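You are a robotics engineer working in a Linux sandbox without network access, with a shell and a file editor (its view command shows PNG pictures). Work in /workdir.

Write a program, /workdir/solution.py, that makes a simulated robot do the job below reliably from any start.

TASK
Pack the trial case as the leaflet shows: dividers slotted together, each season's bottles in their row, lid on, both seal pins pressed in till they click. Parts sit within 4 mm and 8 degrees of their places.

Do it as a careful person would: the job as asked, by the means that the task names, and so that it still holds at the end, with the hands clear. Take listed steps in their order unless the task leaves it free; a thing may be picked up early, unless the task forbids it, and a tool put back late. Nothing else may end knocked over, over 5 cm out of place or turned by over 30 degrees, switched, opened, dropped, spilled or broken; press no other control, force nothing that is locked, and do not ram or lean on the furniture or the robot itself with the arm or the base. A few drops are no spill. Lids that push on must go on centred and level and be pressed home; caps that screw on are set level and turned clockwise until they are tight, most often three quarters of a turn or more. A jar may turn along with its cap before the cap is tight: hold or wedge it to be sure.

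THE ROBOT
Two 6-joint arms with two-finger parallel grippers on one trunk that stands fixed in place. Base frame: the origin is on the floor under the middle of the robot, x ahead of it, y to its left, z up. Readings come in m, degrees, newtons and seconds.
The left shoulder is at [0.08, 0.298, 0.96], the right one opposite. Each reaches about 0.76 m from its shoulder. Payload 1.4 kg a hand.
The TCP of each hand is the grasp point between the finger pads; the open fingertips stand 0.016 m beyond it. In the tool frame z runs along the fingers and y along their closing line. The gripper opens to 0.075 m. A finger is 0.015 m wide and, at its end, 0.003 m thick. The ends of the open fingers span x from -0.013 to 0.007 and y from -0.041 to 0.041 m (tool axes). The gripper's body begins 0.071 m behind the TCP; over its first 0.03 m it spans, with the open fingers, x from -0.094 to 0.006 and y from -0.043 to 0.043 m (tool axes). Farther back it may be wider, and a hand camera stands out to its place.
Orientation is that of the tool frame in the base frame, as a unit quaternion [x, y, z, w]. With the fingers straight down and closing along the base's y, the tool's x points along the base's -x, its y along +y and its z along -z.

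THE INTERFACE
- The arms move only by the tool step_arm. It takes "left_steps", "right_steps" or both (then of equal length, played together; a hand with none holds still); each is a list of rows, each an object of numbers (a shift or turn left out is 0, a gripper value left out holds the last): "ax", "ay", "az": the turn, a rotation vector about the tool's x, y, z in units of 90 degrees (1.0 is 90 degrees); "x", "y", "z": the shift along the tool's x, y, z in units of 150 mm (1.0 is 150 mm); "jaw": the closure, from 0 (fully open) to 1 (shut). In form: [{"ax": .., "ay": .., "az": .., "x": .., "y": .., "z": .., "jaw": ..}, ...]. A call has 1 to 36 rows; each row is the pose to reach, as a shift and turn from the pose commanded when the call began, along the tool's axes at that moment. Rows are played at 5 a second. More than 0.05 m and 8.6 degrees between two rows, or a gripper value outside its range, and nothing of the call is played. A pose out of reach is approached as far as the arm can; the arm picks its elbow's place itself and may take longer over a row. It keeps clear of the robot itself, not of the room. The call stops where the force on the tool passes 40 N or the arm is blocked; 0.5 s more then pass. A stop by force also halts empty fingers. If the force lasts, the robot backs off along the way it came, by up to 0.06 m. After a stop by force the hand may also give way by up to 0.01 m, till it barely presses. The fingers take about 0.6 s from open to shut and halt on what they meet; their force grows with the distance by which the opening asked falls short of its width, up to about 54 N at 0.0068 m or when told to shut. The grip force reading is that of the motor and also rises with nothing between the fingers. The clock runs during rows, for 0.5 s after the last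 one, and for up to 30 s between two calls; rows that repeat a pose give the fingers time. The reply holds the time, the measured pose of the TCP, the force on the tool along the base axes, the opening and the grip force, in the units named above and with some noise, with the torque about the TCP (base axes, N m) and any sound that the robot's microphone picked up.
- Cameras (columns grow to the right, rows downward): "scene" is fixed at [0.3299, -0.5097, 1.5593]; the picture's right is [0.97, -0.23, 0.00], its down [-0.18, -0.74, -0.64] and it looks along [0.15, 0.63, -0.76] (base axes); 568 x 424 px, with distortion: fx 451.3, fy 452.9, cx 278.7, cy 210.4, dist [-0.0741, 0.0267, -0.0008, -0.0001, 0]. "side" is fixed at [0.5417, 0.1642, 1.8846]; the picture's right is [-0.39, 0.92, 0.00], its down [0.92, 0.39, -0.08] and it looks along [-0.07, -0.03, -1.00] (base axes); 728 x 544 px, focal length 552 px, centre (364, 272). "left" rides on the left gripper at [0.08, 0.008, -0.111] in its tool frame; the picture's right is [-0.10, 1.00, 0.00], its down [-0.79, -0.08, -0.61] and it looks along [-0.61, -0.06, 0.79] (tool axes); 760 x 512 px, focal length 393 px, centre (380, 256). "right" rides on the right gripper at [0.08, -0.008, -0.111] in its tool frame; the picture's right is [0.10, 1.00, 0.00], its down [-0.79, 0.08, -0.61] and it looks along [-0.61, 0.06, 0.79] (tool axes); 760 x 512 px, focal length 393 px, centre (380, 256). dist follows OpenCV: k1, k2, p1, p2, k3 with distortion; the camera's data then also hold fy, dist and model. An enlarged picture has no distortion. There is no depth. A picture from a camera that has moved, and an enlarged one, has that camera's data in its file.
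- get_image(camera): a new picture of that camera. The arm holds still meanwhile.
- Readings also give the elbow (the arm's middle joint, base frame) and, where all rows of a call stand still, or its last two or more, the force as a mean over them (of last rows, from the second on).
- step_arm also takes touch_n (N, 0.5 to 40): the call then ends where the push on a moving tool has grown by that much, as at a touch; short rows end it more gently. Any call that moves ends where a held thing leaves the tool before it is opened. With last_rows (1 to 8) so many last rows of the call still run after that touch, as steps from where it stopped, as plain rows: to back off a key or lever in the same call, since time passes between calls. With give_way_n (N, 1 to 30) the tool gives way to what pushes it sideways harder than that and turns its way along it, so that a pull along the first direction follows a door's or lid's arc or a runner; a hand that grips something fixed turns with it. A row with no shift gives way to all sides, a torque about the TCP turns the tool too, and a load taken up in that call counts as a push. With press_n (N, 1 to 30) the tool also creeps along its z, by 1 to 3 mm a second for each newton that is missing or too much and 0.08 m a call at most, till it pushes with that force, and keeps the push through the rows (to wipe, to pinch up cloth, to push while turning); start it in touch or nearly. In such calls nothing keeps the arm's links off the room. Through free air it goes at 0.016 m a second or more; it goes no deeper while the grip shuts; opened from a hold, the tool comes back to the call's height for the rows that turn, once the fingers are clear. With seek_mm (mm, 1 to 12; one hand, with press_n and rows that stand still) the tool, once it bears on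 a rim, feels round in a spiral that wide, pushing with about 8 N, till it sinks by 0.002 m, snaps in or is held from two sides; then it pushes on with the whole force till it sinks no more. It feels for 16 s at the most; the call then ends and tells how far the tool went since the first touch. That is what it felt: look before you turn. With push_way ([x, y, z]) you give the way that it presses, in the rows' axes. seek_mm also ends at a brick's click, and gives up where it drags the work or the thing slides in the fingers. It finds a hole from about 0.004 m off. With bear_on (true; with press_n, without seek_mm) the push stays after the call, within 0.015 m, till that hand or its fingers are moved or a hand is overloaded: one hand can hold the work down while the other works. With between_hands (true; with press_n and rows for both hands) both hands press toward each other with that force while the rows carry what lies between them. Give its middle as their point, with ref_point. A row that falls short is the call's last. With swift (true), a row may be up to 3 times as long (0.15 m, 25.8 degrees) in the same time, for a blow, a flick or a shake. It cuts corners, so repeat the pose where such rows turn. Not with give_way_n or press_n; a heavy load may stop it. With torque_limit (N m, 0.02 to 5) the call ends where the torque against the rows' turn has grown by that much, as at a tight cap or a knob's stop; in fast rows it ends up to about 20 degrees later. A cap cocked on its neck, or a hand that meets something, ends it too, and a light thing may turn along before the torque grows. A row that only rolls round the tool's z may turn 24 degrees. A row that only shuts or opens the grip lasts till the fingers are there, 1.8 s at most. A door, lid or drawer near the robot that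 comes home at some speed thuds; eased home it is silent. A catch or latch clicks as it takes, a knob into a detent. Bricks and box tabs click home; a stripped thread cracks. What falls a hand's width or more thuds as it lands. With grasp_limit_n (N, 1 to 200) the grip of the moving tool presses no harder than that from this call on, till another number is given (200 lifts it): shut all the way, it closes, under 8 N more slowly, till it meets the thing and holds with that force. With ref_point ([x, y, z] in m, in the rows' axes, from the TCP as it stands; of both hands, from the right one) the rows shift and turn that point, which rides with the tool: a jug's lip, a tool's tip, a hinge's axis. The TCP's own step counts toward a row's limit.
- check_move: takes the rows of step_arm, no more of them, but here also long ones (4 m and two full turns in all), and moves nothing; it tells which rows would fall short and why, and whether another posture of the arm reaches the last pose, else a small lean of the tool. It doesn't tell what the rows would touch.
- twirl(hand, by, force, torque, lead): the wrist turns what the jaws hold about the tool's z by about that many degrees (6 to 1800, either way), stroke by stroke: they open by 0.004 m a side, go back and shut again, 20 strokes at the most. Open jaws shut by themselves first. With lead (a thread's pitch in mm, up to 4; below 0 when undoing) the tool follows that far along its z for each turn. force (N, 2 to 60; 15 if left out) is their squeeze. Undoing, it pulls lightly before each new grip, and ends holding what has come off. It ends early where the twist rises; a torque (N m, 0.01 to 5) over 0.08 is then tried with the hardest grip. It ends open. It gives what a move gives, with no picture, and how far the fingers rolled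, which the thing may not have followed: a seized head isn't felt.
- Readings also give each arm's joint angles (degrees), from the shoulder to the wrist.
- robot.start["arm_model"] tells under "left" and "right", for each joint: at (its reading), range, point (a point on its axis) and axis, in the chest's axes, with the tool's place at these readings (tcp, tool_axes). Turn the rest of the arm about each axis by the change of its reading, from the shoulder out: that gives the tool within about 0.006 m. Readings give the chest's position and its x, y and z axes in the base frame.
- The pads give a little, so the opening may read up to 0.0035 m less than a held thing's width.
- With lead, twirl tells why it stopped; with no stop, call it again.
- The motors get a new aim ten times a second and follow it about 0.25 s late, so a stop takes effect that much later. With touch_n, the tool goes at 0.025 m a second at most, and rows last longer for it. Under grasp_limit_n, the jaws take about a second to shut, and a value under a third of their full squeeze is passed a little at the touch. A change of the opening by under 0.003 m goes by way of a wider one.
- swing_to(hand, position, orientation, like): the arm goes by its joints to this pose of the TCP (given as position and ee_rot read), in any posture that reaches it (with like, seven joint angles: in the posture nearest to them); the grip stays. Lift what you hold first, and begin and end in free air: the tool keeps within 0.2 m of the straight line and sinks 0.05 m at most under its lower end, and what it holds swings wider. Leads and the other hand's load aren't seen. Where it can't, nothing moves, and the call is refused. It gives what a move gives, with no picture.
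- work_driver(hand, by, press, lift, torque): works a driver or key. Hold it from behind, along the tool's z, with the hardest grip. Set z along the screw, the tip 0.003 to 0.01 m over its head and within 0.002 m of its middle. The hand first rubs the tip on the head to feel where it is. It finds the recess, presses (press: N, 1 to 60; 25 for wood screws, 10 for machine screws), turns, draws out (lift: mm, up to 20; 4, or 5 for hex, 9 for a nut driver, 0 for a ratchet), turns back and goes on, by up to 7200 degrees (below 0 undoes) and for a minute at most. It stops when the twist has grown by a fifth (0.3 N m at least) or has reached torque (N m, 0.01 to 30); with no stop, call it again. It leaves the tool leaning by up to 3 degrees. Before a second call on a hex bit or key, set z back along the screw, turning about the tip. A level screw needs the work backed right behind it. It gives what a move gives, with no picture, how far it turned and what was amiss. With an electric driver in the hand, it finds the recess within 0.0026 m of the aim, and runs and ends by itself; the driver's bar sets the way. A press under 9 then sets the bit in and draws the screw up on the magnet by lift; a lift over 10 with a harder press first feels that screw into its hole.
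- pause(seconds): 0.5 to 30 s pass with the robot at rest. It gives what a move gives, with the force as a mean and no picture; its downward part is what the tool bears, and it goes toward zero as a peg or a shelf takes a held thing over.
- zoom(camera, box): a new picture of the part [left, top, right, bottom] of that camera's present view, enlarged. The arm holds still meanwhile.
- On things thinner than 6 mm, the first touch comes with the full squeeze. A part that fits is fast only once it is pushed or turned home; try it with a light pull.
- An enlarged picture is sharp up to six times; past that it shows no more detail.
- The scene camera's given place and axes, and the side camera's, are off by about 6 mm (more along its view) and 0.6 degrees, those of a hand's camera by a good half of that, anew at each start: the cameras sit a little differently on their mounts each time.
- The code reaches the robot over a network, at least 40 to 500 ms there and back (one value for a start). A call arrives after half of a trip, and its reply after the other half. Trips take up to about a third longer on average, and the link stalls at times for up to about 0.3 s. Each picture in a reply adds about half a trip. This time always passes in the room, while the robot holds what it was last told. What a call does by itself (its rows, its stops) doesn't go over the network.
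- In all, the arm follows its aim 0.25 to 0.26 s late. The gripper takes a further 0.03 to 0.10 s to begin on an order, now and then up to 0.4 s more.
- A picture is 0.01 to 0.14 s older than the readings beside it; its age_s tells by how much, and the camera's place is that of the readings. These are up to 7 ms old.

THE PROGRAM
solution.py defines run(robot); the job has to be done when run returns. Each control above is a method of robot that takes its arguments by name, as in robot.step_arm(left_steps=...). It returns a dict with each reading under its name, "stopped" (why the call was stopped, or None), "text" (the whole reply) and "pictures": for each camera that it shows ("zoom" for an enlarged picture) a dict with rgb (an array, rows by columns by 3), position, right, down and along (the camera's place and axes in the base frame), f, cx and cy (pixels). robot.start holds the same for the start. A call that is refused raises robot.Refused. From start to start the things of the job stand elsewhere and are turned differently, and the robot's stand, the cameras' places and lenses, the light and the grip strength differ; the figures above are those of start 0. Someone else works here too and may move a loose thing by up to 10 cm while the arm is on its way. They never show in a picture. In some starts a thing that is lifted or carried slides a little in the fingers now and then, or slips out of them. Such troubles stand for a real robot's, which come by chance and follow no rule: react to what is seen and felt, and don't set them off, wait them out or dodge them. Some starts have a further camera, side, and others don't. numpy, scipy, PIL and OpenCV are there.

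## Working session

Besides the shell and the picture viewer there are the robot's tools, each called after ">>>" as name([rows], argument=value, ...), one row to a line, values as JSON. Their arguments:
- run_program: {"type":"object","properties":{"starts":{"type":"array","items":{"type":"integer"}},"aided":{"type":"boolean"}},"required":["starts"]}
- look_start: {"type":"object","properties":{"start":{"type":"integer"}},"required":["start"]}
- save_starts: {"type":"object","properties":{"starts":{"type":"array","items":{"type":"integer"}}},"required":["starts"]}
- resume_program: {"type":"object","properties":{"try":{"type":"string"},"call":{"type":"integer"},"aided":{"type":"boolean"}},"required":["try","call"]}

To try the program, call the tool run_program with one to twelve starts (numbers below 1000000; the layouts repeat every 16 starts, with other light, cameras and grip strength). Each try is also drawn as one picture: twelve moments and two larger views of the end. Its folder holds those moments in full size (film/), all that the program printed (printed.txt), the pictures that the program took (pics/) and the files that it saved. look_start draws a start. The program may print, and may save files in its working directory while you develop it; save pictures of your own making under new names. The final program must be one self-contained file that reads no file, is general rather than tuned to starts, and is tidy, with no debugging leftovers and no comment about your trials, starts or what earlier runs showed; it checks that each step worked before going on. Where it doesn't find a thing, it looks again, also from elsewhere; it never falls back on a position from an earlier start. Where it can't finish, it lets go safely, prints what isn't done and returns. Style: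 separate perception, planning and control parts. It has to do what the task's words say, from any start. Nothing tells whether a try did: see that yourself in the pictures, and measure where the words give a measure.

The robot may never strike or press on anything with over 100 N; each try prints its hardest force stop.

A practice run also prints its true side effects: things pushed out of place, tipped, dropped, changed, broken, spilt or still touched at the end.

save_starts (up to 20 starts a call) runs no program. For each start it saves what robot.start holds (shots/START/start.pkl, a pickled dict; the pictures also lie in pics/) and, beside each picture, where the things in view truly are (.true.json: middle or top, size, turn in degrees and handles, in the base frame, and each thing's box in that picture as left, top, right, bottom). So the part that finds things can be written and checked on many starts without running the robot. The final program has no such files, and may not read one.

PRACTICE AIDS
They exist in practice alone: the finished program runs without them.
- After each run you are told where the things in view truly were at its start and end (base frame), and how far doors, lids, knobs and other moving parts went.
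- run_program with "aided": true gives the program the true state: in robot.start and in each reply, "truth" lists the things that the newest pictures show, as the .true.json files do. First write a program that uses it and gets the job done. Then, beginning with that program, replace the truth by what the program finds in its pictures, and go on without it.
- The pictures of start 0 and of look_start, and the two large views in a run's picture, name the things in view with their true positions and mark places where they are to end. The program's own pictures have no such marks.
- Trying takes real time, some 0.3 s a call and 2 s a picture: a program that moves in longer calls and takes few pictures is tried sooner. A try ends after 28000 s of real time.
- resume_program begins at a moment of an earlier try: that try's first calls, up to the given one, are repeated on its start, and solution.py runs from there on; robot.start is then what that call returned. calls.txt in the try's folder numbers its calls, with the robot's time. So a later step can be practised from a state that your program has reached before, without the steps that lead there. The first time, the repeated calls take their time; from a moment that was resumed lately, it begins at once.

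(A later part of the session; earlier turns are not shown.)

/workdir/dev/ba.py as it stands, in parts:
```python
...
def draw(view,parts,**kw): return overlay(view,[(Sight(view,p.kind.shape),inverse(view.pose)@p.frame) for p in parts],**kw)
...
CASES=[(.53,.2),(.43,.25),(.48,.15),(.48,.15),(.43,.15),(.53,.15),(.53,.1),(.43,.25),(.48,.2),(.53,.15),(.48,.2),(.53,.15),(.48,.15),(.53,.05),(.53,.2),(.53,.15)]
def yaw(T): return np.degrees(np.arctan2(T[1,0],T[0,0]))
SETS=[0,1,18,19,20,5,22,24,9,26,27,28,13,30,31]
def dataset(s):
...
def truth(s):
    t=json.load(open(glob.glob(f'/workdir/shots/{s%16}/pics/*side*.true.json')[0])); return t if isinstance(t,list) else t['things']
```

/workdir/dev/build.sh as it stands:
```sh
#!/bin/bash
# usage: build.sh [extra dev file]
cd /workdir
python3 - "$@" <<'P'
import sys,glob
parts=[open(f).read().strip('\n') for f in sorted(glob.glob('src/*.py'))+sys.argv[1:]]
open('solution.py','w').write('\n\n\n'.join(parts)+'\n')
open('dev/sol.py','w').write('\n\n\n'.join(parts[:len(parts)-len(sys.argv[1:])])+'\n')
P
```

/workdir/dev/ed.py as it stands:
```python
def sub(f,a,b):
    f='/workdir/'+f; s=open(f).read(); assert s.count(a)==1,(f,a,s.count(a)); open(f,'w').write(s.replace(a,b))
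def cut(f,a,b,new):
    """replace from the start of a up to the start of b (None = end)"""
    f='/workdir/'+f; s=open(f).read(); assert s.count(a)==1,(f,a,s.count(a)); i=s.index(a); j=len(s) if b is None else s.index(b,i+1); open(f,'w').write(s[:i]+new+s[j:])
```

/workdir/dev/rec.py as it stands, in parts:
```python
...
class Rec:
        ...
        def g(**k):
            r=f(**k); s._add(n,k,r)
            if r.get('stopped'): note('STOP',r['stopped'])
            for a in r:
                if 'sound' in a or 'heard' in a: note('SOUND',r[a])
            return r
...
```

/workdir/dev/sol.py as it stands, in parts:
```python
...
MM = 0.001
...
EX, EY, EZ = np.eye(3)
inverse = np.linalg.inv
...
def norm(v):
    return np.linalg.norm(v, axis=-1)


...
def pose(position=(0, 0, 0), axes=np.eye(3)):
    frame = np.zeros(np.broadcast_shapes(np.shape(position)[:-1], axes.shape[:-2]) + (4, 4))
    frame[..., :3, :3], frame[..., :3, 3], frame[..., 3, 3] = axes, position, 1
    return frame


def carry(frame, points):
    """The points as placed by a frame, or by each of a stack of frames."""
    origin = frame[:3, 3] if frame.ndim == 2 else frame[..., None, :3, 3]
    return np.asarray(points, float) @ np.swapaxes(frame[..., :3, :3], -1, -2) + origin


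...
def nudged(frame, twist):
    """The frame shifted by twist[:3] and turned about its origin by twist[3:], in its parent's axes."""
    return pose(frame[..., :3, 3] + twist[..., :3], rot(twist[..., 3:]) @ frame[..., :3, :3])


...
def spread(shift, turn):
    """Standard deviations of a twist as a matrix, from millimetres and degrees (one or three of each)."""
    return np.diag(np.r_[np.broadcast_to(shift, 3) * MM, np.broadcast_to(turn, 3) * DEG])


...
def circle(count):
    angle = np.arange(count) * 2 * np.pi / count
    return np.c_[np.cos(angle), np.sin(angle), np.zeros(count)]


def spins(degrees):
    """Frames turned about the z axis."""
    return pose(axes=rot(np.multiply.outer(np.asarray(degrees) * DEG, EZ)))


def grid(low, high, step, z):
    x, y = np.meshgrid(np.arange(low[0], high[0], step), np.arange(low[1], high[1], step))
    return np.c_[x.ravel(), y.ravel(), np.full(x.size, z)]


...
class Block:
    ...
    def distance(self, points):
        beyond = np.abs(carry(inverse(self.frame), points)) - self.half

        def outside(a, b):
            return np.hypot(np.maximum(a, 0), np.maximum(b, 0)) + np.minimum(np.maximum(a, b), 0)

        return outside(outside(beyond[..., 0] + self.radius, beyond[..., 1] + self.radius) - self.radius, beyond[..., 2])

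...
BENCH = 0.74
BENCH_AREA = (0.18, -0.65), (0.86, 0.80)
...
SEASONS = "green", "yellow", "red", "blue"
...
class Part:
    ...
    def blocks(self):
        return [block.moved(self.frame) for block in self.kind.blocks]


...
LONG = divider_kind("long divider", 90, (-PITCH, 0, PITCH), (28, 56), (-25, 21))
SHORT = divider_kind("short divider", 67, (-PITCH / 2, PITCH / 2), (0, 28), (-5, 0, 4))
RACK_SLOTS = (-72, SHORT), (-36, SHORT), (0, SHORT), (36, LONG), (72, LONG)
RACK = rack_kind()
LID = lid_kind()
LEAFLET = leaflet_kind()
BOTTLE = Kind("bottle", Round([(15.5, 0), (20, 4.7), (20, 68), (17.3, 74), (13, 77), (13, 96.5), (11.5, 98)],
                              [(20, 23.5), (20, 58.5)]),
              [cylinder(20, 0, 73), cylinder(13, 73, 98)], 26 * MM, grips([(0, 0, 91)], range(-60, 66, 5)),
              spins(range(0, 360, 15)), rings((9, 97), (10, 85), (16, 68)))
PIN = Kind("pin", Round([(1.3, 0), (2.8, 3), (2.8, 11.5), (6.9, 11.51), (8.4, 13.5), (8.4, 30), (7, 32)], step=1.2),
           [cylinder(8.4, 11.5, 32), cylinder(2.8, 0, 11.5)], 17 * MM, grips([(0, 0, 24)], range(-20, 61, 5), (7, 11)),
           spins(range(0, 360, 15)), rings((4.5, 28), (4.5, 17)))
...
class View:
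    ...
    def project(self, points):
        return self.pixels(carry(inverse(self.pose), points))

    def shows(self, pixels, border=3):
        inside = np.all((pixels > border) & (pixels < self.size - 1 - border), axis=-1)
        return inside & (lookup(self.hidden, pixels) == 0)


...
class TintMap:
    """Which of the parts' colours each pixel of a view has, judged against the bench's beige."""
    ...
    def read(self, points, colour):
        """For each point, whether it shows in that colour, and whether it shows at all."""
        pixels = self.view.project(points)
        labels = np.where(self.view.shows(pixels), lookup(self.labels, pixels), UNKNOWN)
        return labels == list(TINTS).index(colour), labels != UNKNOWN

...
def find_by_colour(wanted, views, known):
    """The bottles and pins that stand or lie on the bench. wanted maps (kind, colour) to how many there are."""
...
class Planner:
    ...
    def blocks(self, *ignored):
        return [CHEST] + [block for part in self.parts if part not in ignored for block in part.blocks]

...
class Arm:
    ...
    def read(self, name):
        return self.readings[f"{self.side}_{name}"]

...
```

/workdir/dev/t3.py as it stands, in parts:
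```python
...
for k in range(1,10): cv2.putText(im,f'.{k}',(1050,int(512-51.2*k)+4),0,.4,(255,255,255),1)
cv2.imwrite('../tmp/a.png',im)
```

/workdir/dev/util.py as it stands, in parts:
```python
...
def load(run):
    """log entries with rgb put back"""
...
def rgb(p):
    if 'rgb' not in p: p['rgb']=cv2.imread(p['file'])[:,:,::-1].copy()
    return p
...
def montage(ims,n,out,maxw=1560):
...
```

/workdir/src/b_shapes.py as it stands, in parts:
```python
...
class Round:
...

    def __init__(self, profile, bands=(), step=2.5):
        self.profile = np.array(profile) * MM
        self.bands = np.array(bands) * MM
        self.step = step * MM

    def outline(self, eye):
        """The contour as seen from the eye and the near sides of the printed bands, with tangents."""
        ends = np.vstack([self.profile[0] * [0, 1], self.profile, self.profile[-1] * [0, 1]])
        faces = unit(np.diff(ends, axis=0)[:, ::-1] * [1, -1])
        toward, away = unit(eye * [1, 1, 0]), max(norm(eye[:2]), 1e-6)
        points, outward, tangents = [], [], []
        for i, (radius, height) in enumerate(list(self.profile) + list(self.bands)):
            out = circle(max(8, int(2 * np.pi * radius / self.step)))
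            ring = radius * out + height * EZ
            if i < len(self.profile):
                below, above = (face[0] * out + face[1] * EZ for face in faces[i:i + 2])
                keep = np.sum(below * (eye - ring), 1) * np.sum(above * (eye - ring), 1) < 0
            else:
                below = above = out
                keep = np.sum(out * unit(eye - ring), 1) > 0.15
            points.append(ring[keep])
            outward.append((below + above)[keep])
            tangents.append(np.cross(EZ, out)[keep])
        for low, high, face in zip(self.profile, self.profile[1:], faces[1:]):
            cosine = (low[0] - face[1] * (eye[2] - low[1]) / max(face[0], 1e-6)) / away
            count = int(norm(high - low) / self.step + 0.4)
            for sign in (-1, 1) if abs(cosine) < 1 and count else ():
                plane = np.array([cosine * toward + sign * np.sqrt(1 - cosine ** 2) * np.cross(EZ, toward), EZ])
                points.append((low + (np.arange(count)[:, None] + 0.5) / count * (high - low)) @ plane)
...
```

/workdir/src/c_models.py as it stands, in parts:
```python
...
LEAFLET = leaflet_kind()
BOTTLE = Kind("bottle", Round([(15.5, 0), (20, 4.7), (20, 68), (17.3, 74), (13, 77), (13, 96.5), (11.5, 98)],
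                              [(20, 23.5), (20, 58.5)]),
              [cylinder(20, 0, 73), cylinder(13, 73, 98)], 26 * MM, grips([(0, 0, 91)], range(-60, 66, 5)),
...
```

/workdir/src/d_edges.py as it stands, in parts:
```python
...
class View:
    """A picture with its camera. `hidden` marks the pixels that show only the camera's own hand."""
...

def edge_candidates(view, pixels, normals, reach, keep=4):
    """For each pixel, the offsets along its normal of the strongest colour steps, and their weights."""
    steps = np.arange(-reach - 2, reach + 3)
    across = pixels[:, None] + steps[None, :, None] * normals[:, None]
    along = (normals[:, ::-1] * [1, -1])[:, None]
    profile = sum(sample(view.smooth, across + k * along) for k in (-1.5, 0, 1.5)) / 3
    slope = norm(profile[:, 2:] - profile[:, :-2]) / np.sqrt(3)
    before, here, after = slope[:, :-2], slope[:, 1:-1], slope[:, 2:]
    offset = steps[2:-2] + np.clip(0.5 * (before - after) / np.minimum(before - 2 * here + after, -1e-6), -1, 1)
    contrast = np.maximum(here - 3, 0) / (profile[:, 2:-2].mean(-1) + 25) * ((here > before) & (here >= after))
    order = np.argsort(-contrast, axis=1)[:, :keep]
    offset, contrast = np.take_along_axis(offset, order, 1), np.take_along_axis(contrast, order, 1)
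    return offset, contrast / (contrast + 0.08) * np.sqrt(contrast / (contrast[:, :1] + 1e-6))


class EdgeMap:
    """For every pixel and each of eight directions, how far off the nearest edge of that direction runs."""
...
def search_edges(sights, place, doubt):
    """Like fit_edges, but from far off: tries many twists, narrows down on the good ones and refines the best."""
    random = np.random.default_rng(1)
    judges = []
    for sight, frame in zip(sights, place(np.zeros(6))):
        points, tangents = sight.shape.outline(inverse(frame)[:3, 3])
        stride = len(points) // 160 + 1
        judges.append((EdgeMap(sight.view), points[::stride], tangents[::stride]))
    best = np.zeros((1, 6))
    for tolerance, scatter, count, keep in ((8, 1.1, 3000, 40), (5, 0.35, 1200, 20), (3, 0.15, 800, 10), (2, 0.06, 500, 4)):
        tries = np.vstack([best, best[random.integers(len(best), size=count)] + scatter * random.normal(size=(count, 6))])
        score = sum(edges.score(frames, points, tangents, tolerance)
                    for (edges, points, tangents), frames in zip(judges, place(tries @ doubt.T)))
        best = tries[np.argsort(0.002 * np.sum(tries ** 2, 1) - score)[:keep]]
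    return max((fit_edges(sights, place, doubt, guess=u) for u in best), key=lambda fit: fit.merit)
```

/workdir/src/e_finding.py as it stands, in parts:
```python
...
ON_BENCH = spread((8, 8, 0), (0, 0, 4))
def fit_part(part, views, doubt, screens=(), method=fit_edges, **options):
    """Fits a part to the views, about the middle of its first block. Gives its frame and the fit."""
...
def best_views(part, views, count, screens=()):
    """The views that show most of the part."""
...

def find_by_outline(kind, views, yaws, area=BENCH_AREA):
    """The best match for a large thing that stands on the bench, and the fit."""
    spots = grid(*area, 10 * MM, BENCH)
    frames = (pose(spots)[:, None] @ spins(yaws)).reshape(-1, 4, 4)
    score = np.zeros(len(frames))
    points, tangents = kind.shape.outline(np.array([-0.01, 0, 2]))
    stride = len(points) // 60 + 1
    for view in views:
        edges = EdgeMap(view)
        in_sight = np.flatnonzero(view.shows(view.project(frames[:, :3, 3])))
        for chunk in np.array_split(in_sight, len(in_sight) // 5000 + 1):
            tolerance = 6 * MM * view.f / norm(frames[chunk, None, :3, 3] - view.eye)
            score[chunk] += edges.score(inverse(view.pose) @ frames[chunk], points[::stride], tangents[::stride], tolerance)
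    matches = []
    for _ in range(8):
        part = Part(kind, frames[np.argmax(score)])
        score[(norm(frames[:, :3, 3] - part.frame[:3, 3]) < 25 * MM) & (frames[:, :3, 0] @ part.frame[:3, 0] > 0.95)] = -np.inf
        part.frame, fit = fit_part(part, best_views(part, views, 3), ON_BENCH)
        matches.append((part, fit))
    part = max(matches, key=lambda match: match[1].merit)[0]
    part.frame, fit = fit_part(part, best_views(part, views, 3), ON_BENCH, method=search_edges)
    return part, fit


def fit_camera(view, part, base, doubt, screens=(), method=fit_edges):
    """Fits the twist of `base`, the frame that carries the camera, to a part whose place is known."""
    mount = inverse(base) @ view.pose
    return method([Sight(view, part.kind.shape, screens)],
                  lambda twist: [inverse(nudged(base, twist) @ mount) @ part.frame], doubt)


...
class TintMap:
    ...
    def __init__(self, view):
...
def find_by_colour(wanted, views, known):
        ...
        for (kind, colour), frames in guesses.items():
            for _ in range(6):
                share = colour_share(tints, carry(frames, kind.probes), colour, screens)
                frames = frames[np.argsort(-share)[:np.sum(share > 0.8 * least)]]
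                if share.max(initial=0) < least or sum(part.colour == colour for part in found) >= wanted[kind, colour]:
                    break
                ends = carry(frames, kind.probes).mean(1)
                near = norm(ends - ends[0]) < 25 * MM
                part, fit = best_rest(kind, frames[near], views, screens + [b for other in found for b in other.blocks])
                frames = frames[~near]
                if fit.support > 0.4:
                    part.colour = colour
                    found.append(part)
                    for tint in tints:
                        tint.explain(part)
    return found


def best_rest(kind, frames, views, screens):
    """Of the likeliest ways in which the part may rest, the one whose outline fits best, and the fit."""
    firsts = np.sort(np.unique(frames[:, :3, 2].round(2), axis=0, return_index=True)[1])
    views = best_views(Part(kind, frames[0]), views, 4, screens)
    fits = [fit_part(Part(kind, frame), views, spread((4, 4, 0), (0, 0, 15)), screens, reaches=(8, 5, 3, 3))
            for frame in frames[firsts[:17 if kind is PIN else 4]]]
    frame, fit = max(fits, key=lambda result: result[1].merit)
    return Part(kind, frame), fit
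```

View /workdir/tmp/a.png

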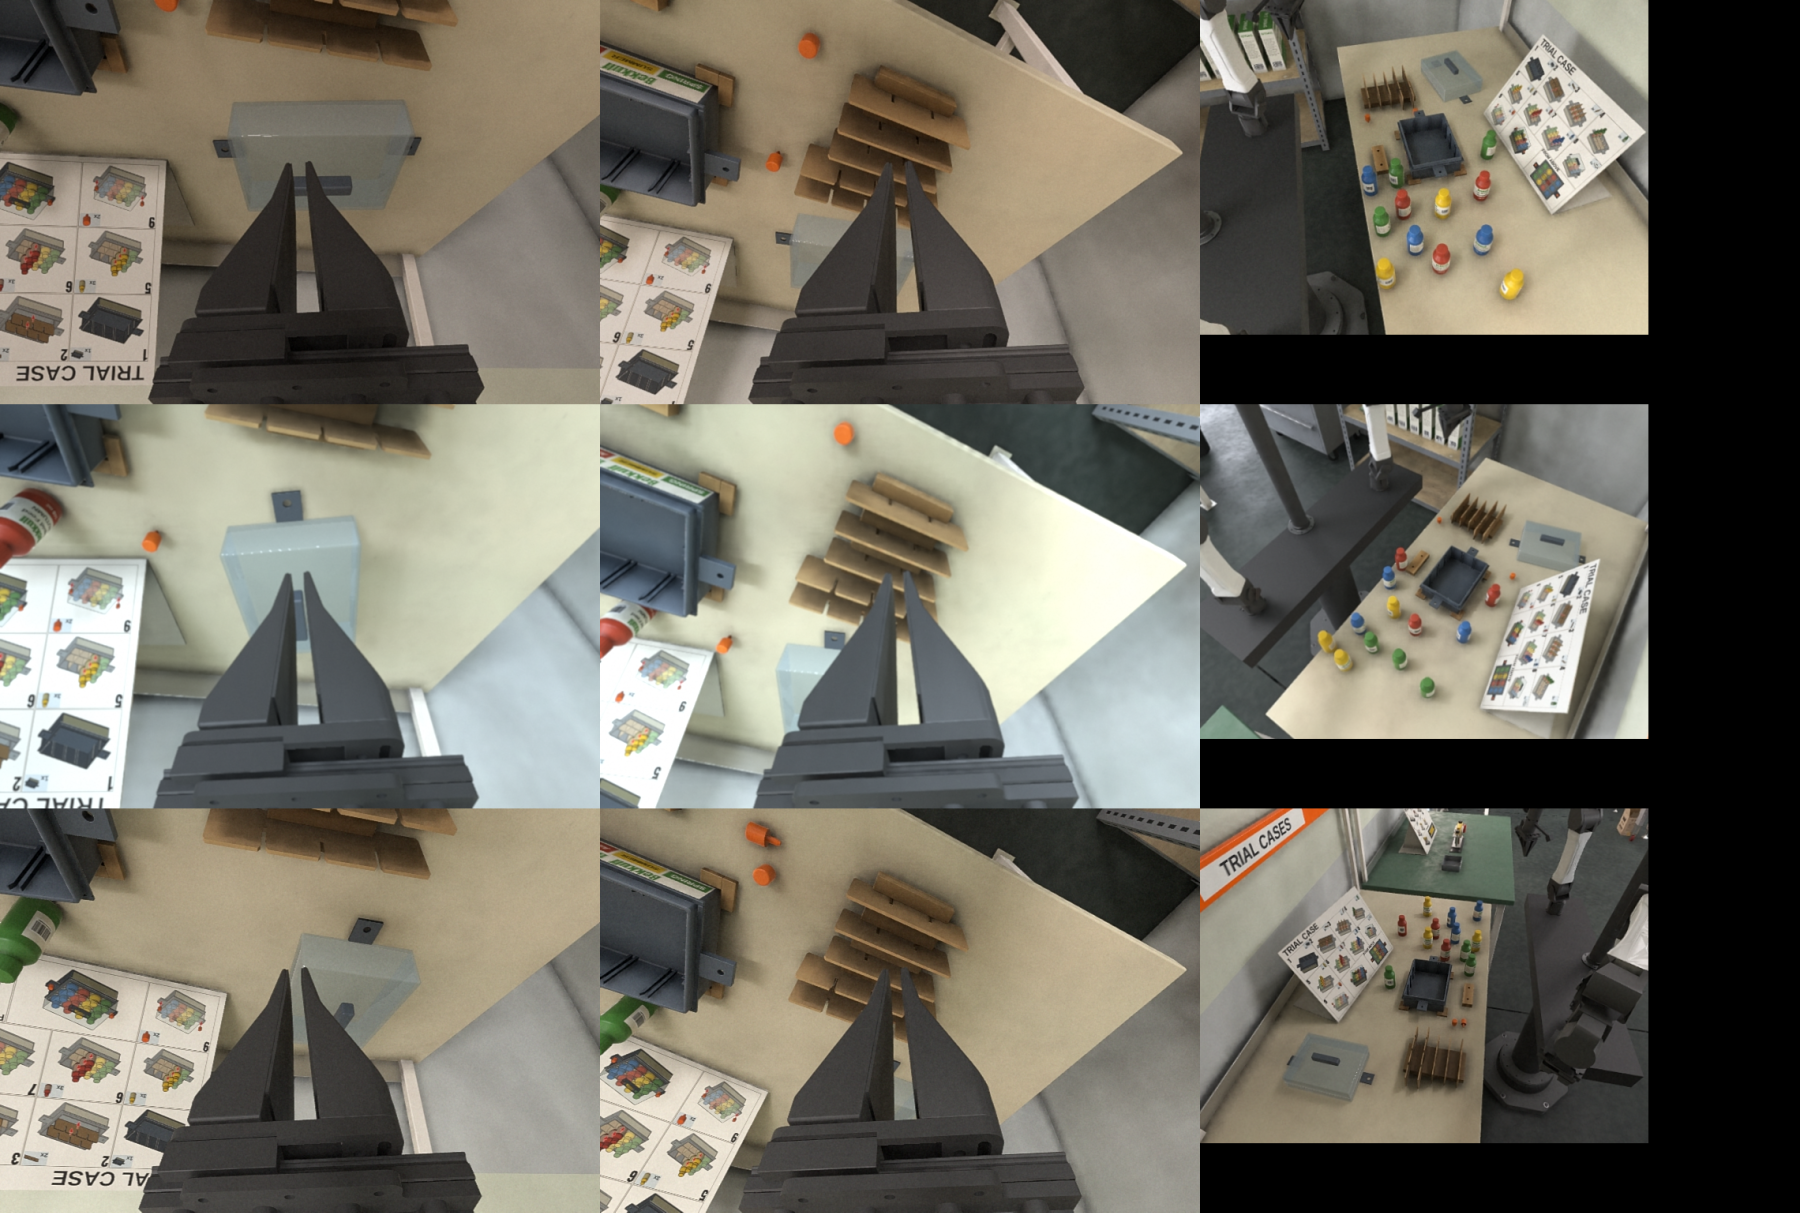

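```bash
cd /workdir && mkdir -p bak && cp -r src bak/src_0115 && cd dev && python3 - <<'E'
from ed import *
cut('src/e_finding.py','def find_by_outline','def fit_camera','''def find_by_outline(kind, views, yaws, screens=(), area=BENCH_AREA):
    """The best match for a large thing that stands on the bench clear of the screens, and the fit."""
    spots = grid(*area, 10 * MM, BENCH)
    for block in screens:
        spots = spots[block.distance(spots + 0.03 * EZ) > 0.06]
    tiles = np.unique(np.floor(spots / 0.17), axis=0, return_inverse=True)[1].ravel()
    frames = pose(spots)[:, None] @ spins(yaws)
    score = np.zeros(frames.shape[:2])
    edge_maps = {view: EdgeMap(view) for view in views}
    for tile in tiles == np.unique(tiles)[:, None]:
        samples = frames[tile].mean(0)
        for view in best_views(Part(kind, samples[0]), views, 3, screens):
            tolerance = 6 * MM * view.f / norm(samples[0, :3, 3] - view.eye)
            for i, frame in enumerate(samples):
                outline = thinned(kind.shape.outline(carry(inverse(frame), view.eye)), 60)
                score[tile, i] += edge_maps[view].score(inverse(view.pose) @ frames[tile, i], *outline, tolerance)
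    frames, score, matches = frames.reshape(-1, 4, 4), score.ravel(), []
    for _ in range(16):
        part = Part(kind, frames[np.argmax(score)])
        score[(norm(frames[:, :3, 3] - part.frame[:3, 3]) < 25 * MM) & (frames[:, :3, 0] @ part.frame[:3, 0] > 0.95)] = -np.inf
        part.frame, fit = fit_part(part, best_views(part, views, 3, screens), ON_BENCH, screens)
        matches.append((part, fit))
    part = max(matches, key=lambda match: match[1].merit)[0]
    part.frame, fit = fit_part(part, best_views(part, views, 3, screens), ON_BENCH, screens, search_edges)
    return part, fit


''')
sub('src/d_edges.py','''    judges = []
    for sight, frame in zip(sights, place(np.zeros(6))):
        points, tangents = sight.shape.outline(inverse(frame)[:3, 3])
        stride = len(points) // 160 + 1
        judges.append((EdgeMap(sight.view), points[::stride], tangents[::stride]))
''','''    judges = [(EdgeMap(sight.view), *thinned(sight.shape.outline(inverse(frame)[:3, 3]), 160))
              for sight, frame in zip(sights, place(np.zeros(6)))]
''')
sub('src/d_edges.py','''def edge_candidates(''','''def thinned(outline, count):
    return [column[::len(column) // count + 1] for column in outline]


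def edge_candidates(''')
E
./build.sh && cat > t5.py <<'E'
from ba import *
import sys
np.set_printoptions(precision=1)
ims=[]; out={}
for s in SETS[int(sys.argv[1])::2]:
    job,views=dataset(s); C=job.case.frame
    d=pickle.load(open(f'data/{s}.pkl','rb'))
    sc=View(rgb(d['scene'])); t=time.time()
    f=fit_camera(sc,job.case,sc.pose,spread((20,20,8),.7),(),search_edges); sc.pose=nudged(sc.pose,f.twist)
    V=views[14:]+[sc]
    lf=job.parts[1]; lf.frame,h=fit_part(lf,best_views(lf,V,4),ON_BENCH,method=search_edges)
    rack,r=find_by_outline(RACK,V,range(-10,11,5),job.planner.blocks()); lid,g=find_by_outline(LID,V,range(0,180,7),job.planner.blocks()+rack.blocks)
    rel=lambda p:f"{((inverse(C)@p.frame)[:2,3]/MM).round().astype(int)} {yaw(inverse(C)@p.frame):.0f}"
    print(s,'scene',f.twist/U,round(f.support,2),'leaf',rel(lf),round(h.support,2),'rack',rel(rack),round(r.support,2),'lid',rel(lid),round(g.support,2),f'{time.time()-t:.0f}s',flush=True)
    ims.append(draw(sc,[lid,rack,lf,job.case])); out[s]=(sc.pose,lf.frame,rack.frame,lid.frame)
montage(ims,4,f'../tmp/a{sys.argv[1]}.png',1900); pickle.dump(out,open(f'data/big{sys.argv[1]}.pkl','wb'))
E
export OMP_NUM_THREADS=1; python3 t5.py 0 & python3 t5.py 1; wait
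```

```text
0 scene [20.8  8.2 -9.1 -0.2  0.7  0.1] 0.78 leaf [242 -90] 6 0.58 rack [-77 291] 0 0.65 lid [165 323] 10 0.7 16s
1 scene [-21.5   6.2   1.5  -0.    0.   -0. ] 0.75 leaf [250 -60] 8 0.72 rack [-72 292] -1 0.82 lid [196 407] 132 0.73 17s
18 scene [12.4  7.3  3.5 -0.1  0.1  0.2] 0.66 leaf [211 -38] 1 0.69 rack [-75 291] 0 0.79 lid [220 360] -179 0.58 19s
19 scene [-13.5  -9.3   4.4  -0.    0.6   0.1] 0.69 leaf [237 -94] 10 0.55 rack [-75 292] -0 0.67 lid [209 307] 105 0.7 20s
20 scene [18.2  0.2 -0.1 -0.4 -0.  -0.1] 0.63 leaf [245  40] -12 0.62 rack [-77 291] 1 0.61 lid [210 415] 108 0.74 16s
5 scene [  3.6  44.1 -24.1   0.9  -0.1  -0.2] 0.73 leaf [228 -75] 1 0.54 rack [-74 294] -1 0.52 lid [207 345] 134 0.54 19s
22 scene [-14.5 -12.2  -4.6  -0.1   0.4   0. ] 0.73 leaf [ 224 -123] -3 0.68 rack [-72 291] -0 0.73 lid [165 352] 25 0.7 15s
24 scene [-0.4 -1.2  2.1 -0.2 -0.3  0.1] 0.72 leaf [243  -9] -0 0.64 rack [-74 292] -0 0.8 lid [170 376] 35 0.63 15s
9 scene [ -5.9   6.5 -15.8  -0.5  -0.3  -0.2] 0.64 leaf [224  10] -14 0.53 rack [-74 295] -0 0.64 lid [234 371] 87 0.72 19s
26 scene [ 2.3 -4.6  1.7 -0.5 -0.5  0.1] 0.69 leaf [239 -98] 0 0.74 rack [-75 290] 0 0.83 lid [231 353] 44 0.68 19s
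27 scene [-6.2 -8.   6.9 -0.1  0.5  0. ] 0.74 leaf [247 -60] -7 0.61 rack [-74 292] 0 0.83 lid [172 357] 154 0.89 19s
28 scene [-17.5 -15.2  -3.1  -0.3   0.3   0.1] 0.62 leaf [ 216 -156] -6 0.6 rack [-75 292] -0 0.65 lid [195 303] 127 0.88 19s
13 scene [-6.1 -8.3 -7.5 -0.3 -0.2  0.2] 0.7 leaf [ 180 -142] -1 0.61 rack [-76 292] -0 0.77 lid [236 342] 115 0.5 19s
30 scene [17.6 -7.6 -2.4 -0.1  0.   0.1] 0.68 leaf [223 -80] -13 0.65 rack [-75 292] -0 0.73 lid [220 364] 23 0.61 18s
31 scene [24.6 25.5  6.4 -1.4  0.3 -0.4] 0.72 leaf [242 -15] -2 0.62 rack [-75 291] 1 0.7 lid [238 362] 85 0.66 17s
```

View /workdir/tmp/a1.png

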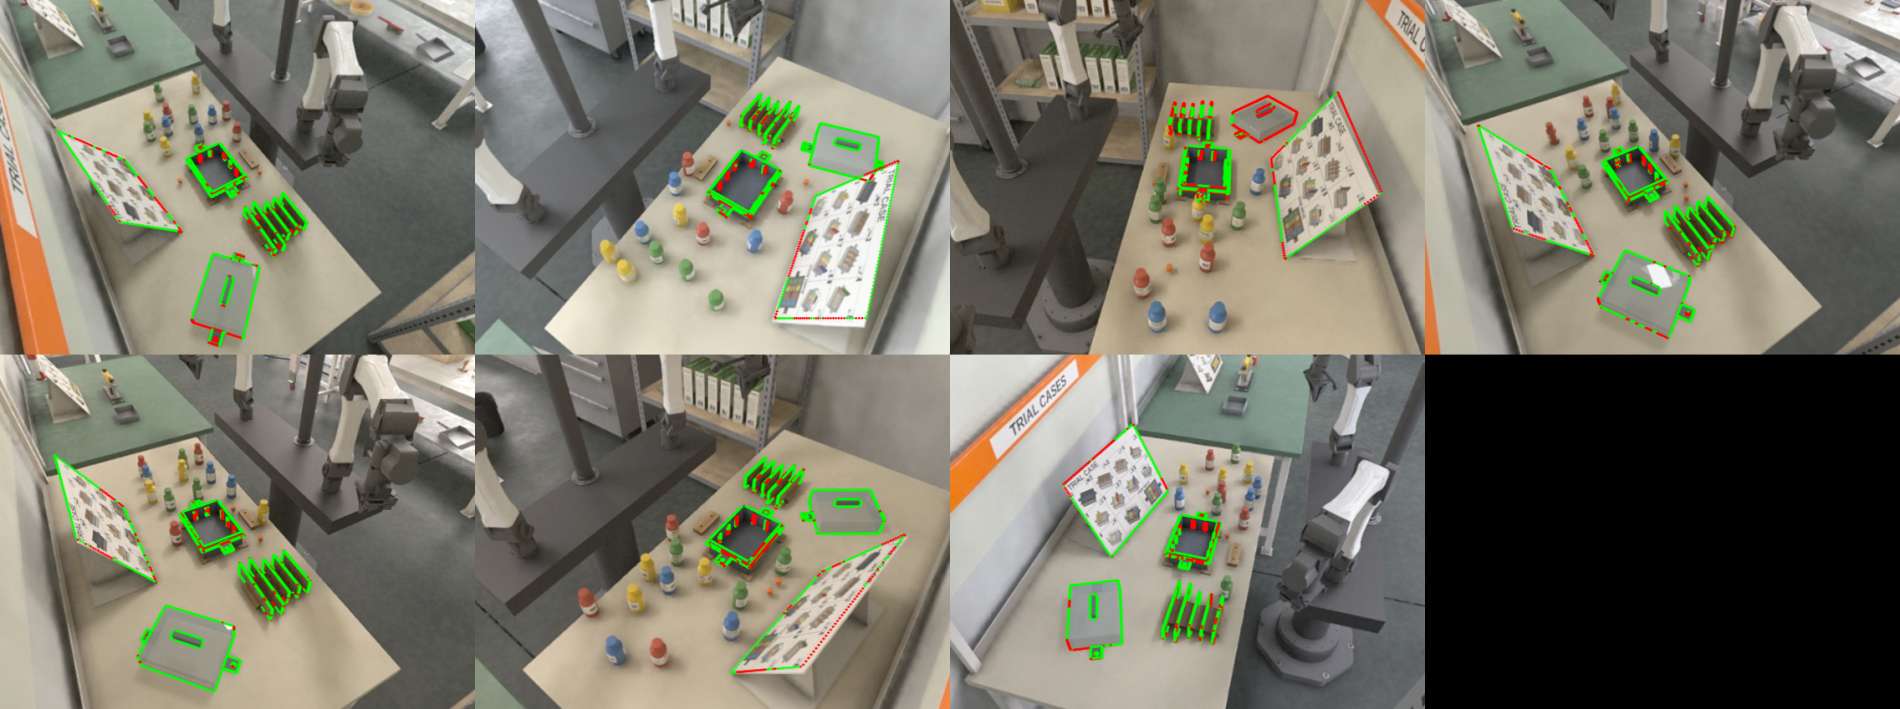

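```bash
cd /workdir/dev && cat > t4.py <<'E'
from ba import *
import sol,sys
np.set_printoptions(precision=2)
old=sol.best_rest; sups=[]
def br(*a):
    r=old(*a); sups.append(r[1].support); return r
sol.best_rest=br
out={}; big={**pickle.load(open('data/big0.pkl','rb')),**pickle.load(open('data/big1.pkl','rb'))}
for s in SETS[int(sys.argv[1])::2]:
    job,views=dataset(s); t=time.time(); sups.clear(); C=job.case.frame
    _,job.parts[1].frame,r,l=big[s]; rack=Part(RACK,r); lid=Part(LID,l)
    divs=[Part(k,rack.frame@pose((x*MM,0,6*MM))) for x,k in RACK_SLOTS]
    P=find_by_colour({**{(BOTTLE,c):3 for c in SEASONS},(PIN,'orange'):2},views,job.parts+[rack,lid]+divs); t=time.time()-t
    e=[min(norm((inverse(C)@p.frame)[:2,3]+CASES[s%16]-q['centre'][:2]) for p in P if p.colour==SEASONS[['sp','su','au','wi'].index(q['name'][:2])])/MM for q in truth(s) if 'bottle' in q['name']]
    rel=lambda p:f"{((inverse(C)@p.frame)[:3,3]/MM).round().astype(int)}"
    print(s,len(P),f'err {np.mean(e):.1f} {max(e):.1f} sup',np.sort(sups)[:3],'pins',[rel(p) for p in P if p.kind is PIN],f'{t:.0f}s',flush=True)
    out[s]=[(p.kind.name,p.frame,p.colour) for p in [job.parts[1],rack,lid]+divs+P]
pickle.dump(out,open(f'data/found{sys.argv[1]}.pkl','wb'))
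E
export OMP_NUM_THREADS=1; python3 t4.py 0 & python3 t4.py 1; wait
```

```text
1 14 err 2.4 8.1 sup [0.41 0.45 0.46] pins ['[-146   84    0]', '[136 -40   0]'] 17s
0 14 err 1.2 4.6 sup [0.47 0.5  0.57] pins ['[-160  176    0]', '[ -2 166   0]'] 21s
19 14 err 2.2 6.7 sup [0.44 0.45 0.48] pins ['[-187  203    0]', '[155 126   0]'] 16s
18 14 err 2.0 5.3 sup [0.48 0.49 0.49] pins ['[-139   79    0]', '[-190    0    0]'] 18s
5 14 err 1.3 4.8 sup [0.45 0.49 0.54] pins ['[-163  -61    0]', '[ -51 -357    8]'] 21s
20 14 err 2.5 5.0 sup [0.44 0.46 0.46] pins ['[-120   77    0]', '[-112  142    0]'] 18s
24 14 err 1.6 5.9 sup [0.44 0.5  0.57] pins ['[-106  169    0]', '[-136  121    0]'] 20s
22 14 err 2.0 5.4 sup [0.44 0.45 0.49] pins ['[-134  111    0]', '[114  13   0]'] 18s
26 14 err 23.3 238.6 sup [0.41 0.42 0.43] pins ['[-120  -65    0]', '[-130  115    0]'] 19s
9 13 err 16.3 152.0 sup [0.11 0.13 0.14] pins ['[-146  146    8]', '[-114  140    0]'] 24s
28 14 err 1.6 2.8 sup [0.49 0.54 0.55] pins ['[ 152 -112    0]', '[155 -70   0]'] 16s
27 14 err 2.8 7.5 sup [0.47 0.54 0.55] pins ['[-111  110    0]', '[-144  184    0]'] 17s
30 13 err 16.9 167.9 sup [0.16 0.16 0.31] pins ['[-108  -73    0]', '[  14 -303    0]'] 20s
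13 14 err 1.7 2.8 sup [0.59 0.6  0.64] pins ['[-36 171   0]', '[-182   85    0]'] 17s
31 14 err 2.5 8.3 sup [0.49 0.5  0.54] pins ['[-151  191    0]', '[-154   87    0]'] 19s
```

```bash
cd /workdir/dev && cat >> ba.py <<'E'
def world(s):
    """job with all found parts"""
    job,views=dataset(s); F={**pickle.load(open('/workdir/dev/data/found0.pkl','rb')),**pickle.load(open('/workdir/dev/data/found1.pkl','rb'))}[s]
    K={k.name:k for k in (LEAFLET,RACK,LID,LONG,SHORT,BOTTLE,PIN)}
    job.parts[1:]=[Part(K[n],T,c) for n,T,c in F]
    return job,views
E
cat > t5.py <<'E'
from ba import *
ims=[]
for s in (26,9,30):
    job,views=world(s); C=job.case.frame
    for q in truth(s):
        if 'bottle' not in q['name']: continue
        col=SEASONS[['sp','su','au','wi'].index(q['name'][:2])]
        rel=np.array(q['centre'][:2])-CASES[s%16]
        e=min(norm((inverse(C)@p.frame)[:2,3]-rel) for p in job.parts if p.colour==col)
        if e>.02:
            print(s,col,rel,[(inverse(C)@p.frame)[:3,3] for p in job.parts if p.colour==col])
            b=Part(BOTTLE,C@pose([*rel,0]))
            tints=[TintMap(v) for v in views]
            print([(i,round(t.read(carry(b.frame,BOTTLE.probes),col)[0].mean(),1),round(t.read(carry(b.frame,BOTTLE.probes),col)[1].mean(),1)) for i,t in enumerate(tints) if t.read(carry(b.frame,BOTTLE.probes),col)[1].any()].__repr__().replace('np.float64',''))
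            for v in best_views(b,views,4,job.planner.blocks()[:12]):
                c=v.project(b.frame[:3,3]+[0,0,.05]); ims.append(draw(v,[b],box=(*(c-130),*(c+130)),k=1.5))
montage(ims,4,'../tmp/a.png')
E
python3 t5.py
```

```text
26 red [-0.138 -0.428] [array([ 0.1219, -0.0202,  0.    ]), array([ 0.0992, -0.4538,  0.    ]), array([-0.2274, -0.9056,  0.02  ])]
[(0, (0.8), (1.0)), (1, (0.2), (0.2)), (18, (0.7), (1.0)), (20, (0.1), (0.1))]
9 red [ 0.171 -0.31 ] [array([-0.0377, -0.1856,  0.    ]), array([ 0.0193, -0.3197,  0.    ])]
[(0, (0.1), (0.1)), (2, (0.1), (0.1)), (3, (0.7), (0.7)), (13, (0.9), (1.0)), (15, (0.8), (1.0)), (18, (0.6), (1.0)), (19, (0.7), (1.0)), (20, (0.8), (1.0)), (21, (0.8), (1.0))]
30 yellow [ 0.132 -0.354] [array([-0.0355, -0.3658,  0.    ]), array([-0.1271, -0.4313,  0.    ])]
[(0, (1.0), (1.0)), (3, (1.0), (1.0)), (4, (0.2), (0.2)), (13, (0.6), (0.6)), (14, (0.8), (1.0)), (15, (0.9), (1.0)), (19, (0.7), (1.0)), (20, (0.7), (1.0)), (21, (0.8), (1.0))]
```

View /workdir/tmp/a.png

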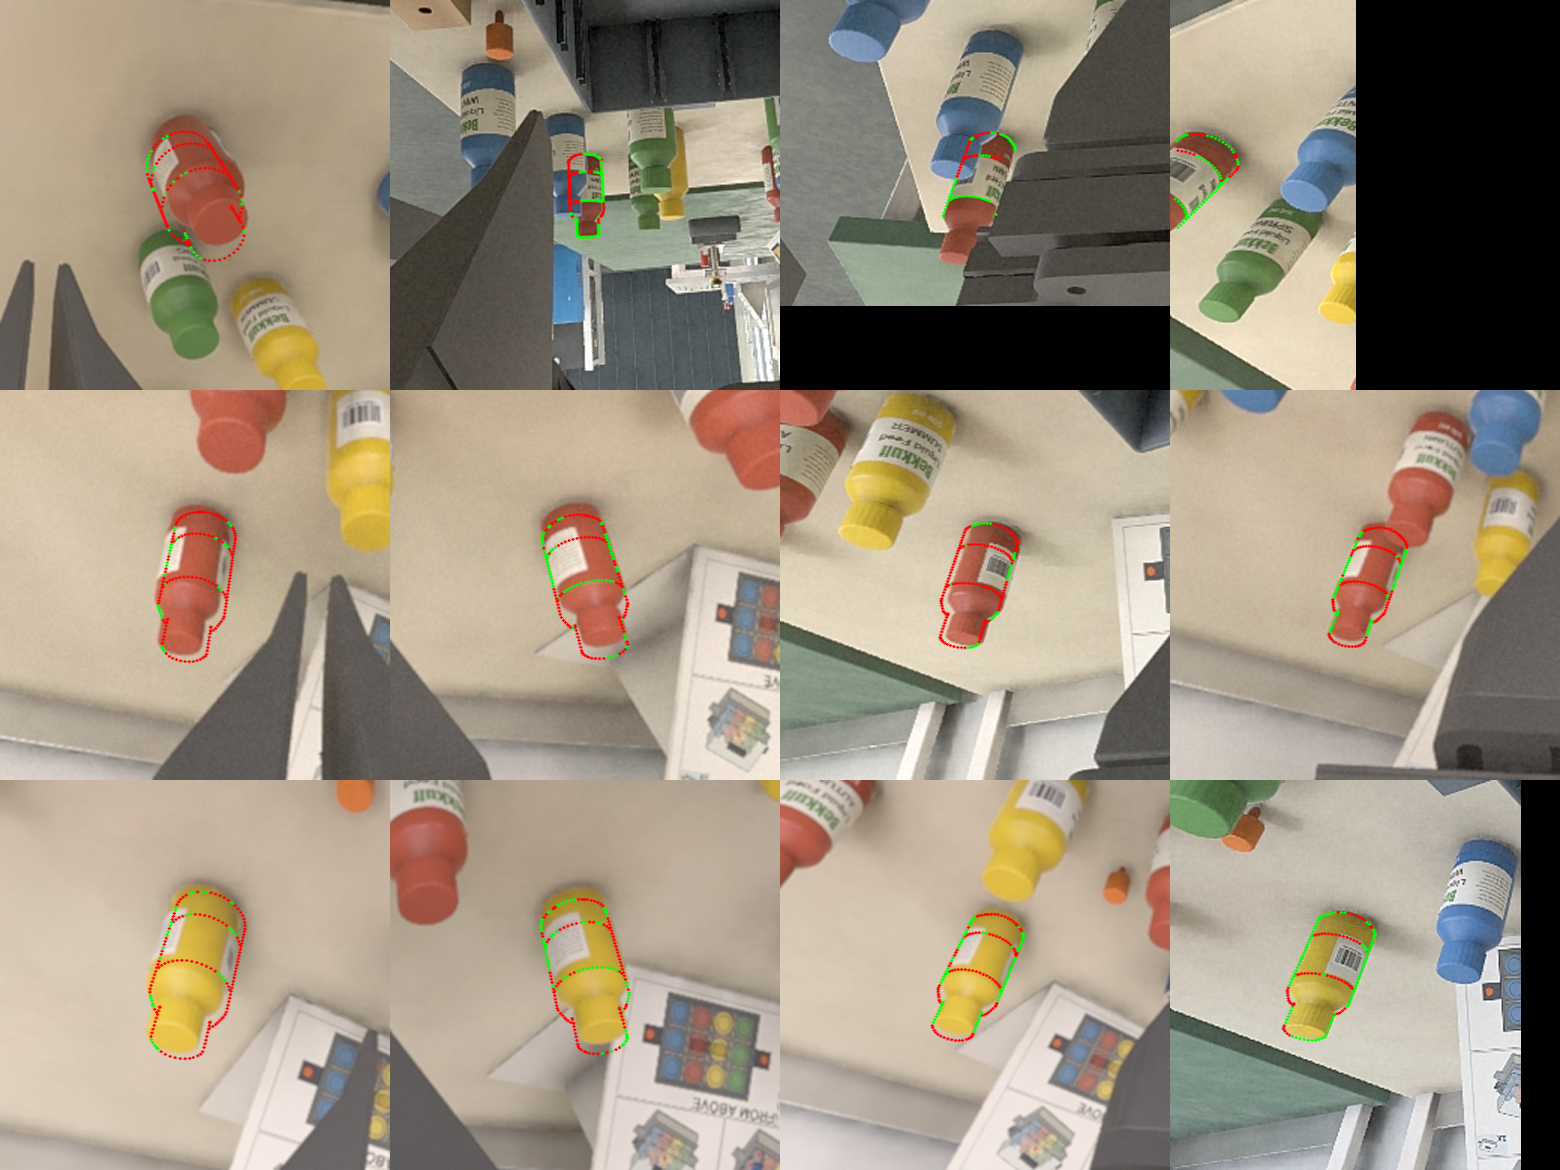

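```bash
cd /workdir/dev && python3 - <<'E'
from ed import *
sub('src/b_shapes.py','''    def __init__(self, profile, bands=(), step=2.5):
        self.profile = np.array(profile) * MM
        self.bands = np.array(bands) * MM
''','''    def __init__(self, profile, step=2.5):
        self.profile = np.array(profile) * MM
''')
sub('src/b_shapes.py','''"""The contour as seen from the eye and the near sides of the printed bands, with tangents."""''','''"""The contour as seen from the eye, with tangents."""''')
cut('src/b_shapes.py','''        for i, (radius, height) in enumerate(list(self.profile)''','''            points.append(ring[keep])''','''        for i, (radius, height) in enumerate(self.profile):
            out = circle(max(8, int(2 * np.pi * radius / self.step)))
            ring = radius * out + height * EZ
            below, above = (face[0] * out + face[1] * EZ for face in faces[i:i + 2])
            keep = np.sum(below * (eye - ring), 1) * np.sum(above * (eye - ring), 1) < 0
''')
sub('src/c_models.py','''(11.5, 98)],
                              [(20, 23.5), (20, 58.5)]),''','''(11.5, 98)]),''')
sub('src/e_finding.py','''                part, fit = best_rest(kind''','''                part, support = best_rest(kind''')
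sub('src/e_finding.py','''                if fit.support > 0.4:''','''                if support > 0.6:''')
sub('src/e_finding.py','''the one whose outline fits best, and the fit."""''','''the one whose outline fits best, and how well it shows."""''')
sub('src/e_finding.py','''    frame, fit = max(fits, key=lambda result: result[1].merit)
    return Part(kind, frame), fit''','''    part = Part(kind, max(fits, key=lambda result: result[1].merit)[0])
    supports = [fit_part(part, [view], spread(3, 2), screens)[1].support for view in views]
    return part, np.mean(sorted(supports)[-2:])''')
E
sed -i 's/sups.append(r\[1\].support)/sups.append(r[1])/; s/np.sort(sups)\[:3\]/np.sort(sups)[-16:][:5]/' t4.py; ./build.sh; export OMP_NUM_THREADS=1; python3 t4.py 0 & python3 t4.py 1; wait
```

```text
0 14 err 1.3 4.4 sup [0.78 0.83 0.83 0.83 0.84] pins ['[-160  176    0]', '[ -2 166   0]'] 19s
1 14 err 5.0 21.7 sup [0.71 0.79 0.8  0.84 0.85] pins ['[-146   84    0]', '[136 -40   0]'] 19s
18 14 err 2.1 5.3 sup [0.78 0.82 0.86 0.87 0.87] pins ['[-139   79    0]', '[-190    0    0]'] 16s
19 14 err 2.2 7.0 sup [0.8  0.81 0.81 0.81 0.82] pins ['[-187  203    0]', '[155 126   0]'] 17s
20 14 err 1.8 4.7 sup [0.78 0.8  0.81 0.81 0.82] pins ['[-120   77    0]', '[-112  142    0]'] 18s
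5 14 err 1.6 4.6 sup [0.74 0.82 0.82 0.84 0.84] pins ['[-163  -61    0]', '[ -51 -357    8]'] 18s
22 14 err 1.9 5.5 sup [0.77 0.84 0.85 0.86 0.86] pins ['[-134  111    0]', '[114  13   0]'] 17s
24 14 err 1.4 4.5 sup [0.77 0.8  0.82 0.83 0.84] pins ['[-106  169    0]', '[-136  121    0]'] 19s
9 14 err 3.8 11.2 sup [0.12 0.16 0.8  0.8  0.84] pins ['[-146  146    8]', '[-114  140    0]'] 17s
26 14 err 1.6 4.9 sup [0.36 0.77 0.78 0.79 0.84] pins ['[-120  -65    0]', '[-130  115    0]'] 18s
27 14 err 2.5 7.2 sup [0.78 0.78 0.82 0.83 0.84] pins ['[-111  110    0]', '[-144  184    0]'] 18s
28 14 err 2.0 4.9 sup [0.79 0.82 0.83 0.85 0.85] pins ['[155 -70   0]', '[ 152 -112    0]'] 17s
30 14 err 1.7 4.7 sup [0.8  0.82 0.84 0.85 0.85] pins ['[-108  -73    0]', '[  14 -303    0]'] 17s
13 14 err 1.7 2.6 sup [0.82 0.84 0.85 0.86 0.86] pins ['[-36 171   0]', '[-182   85    0]'] 18s
31 14 err 2.4 8.7 sup [0.83 0.84 0.84 0.86 0.87] pins ['[-151  191    0]', '[-154   87    0]'] 18s
```

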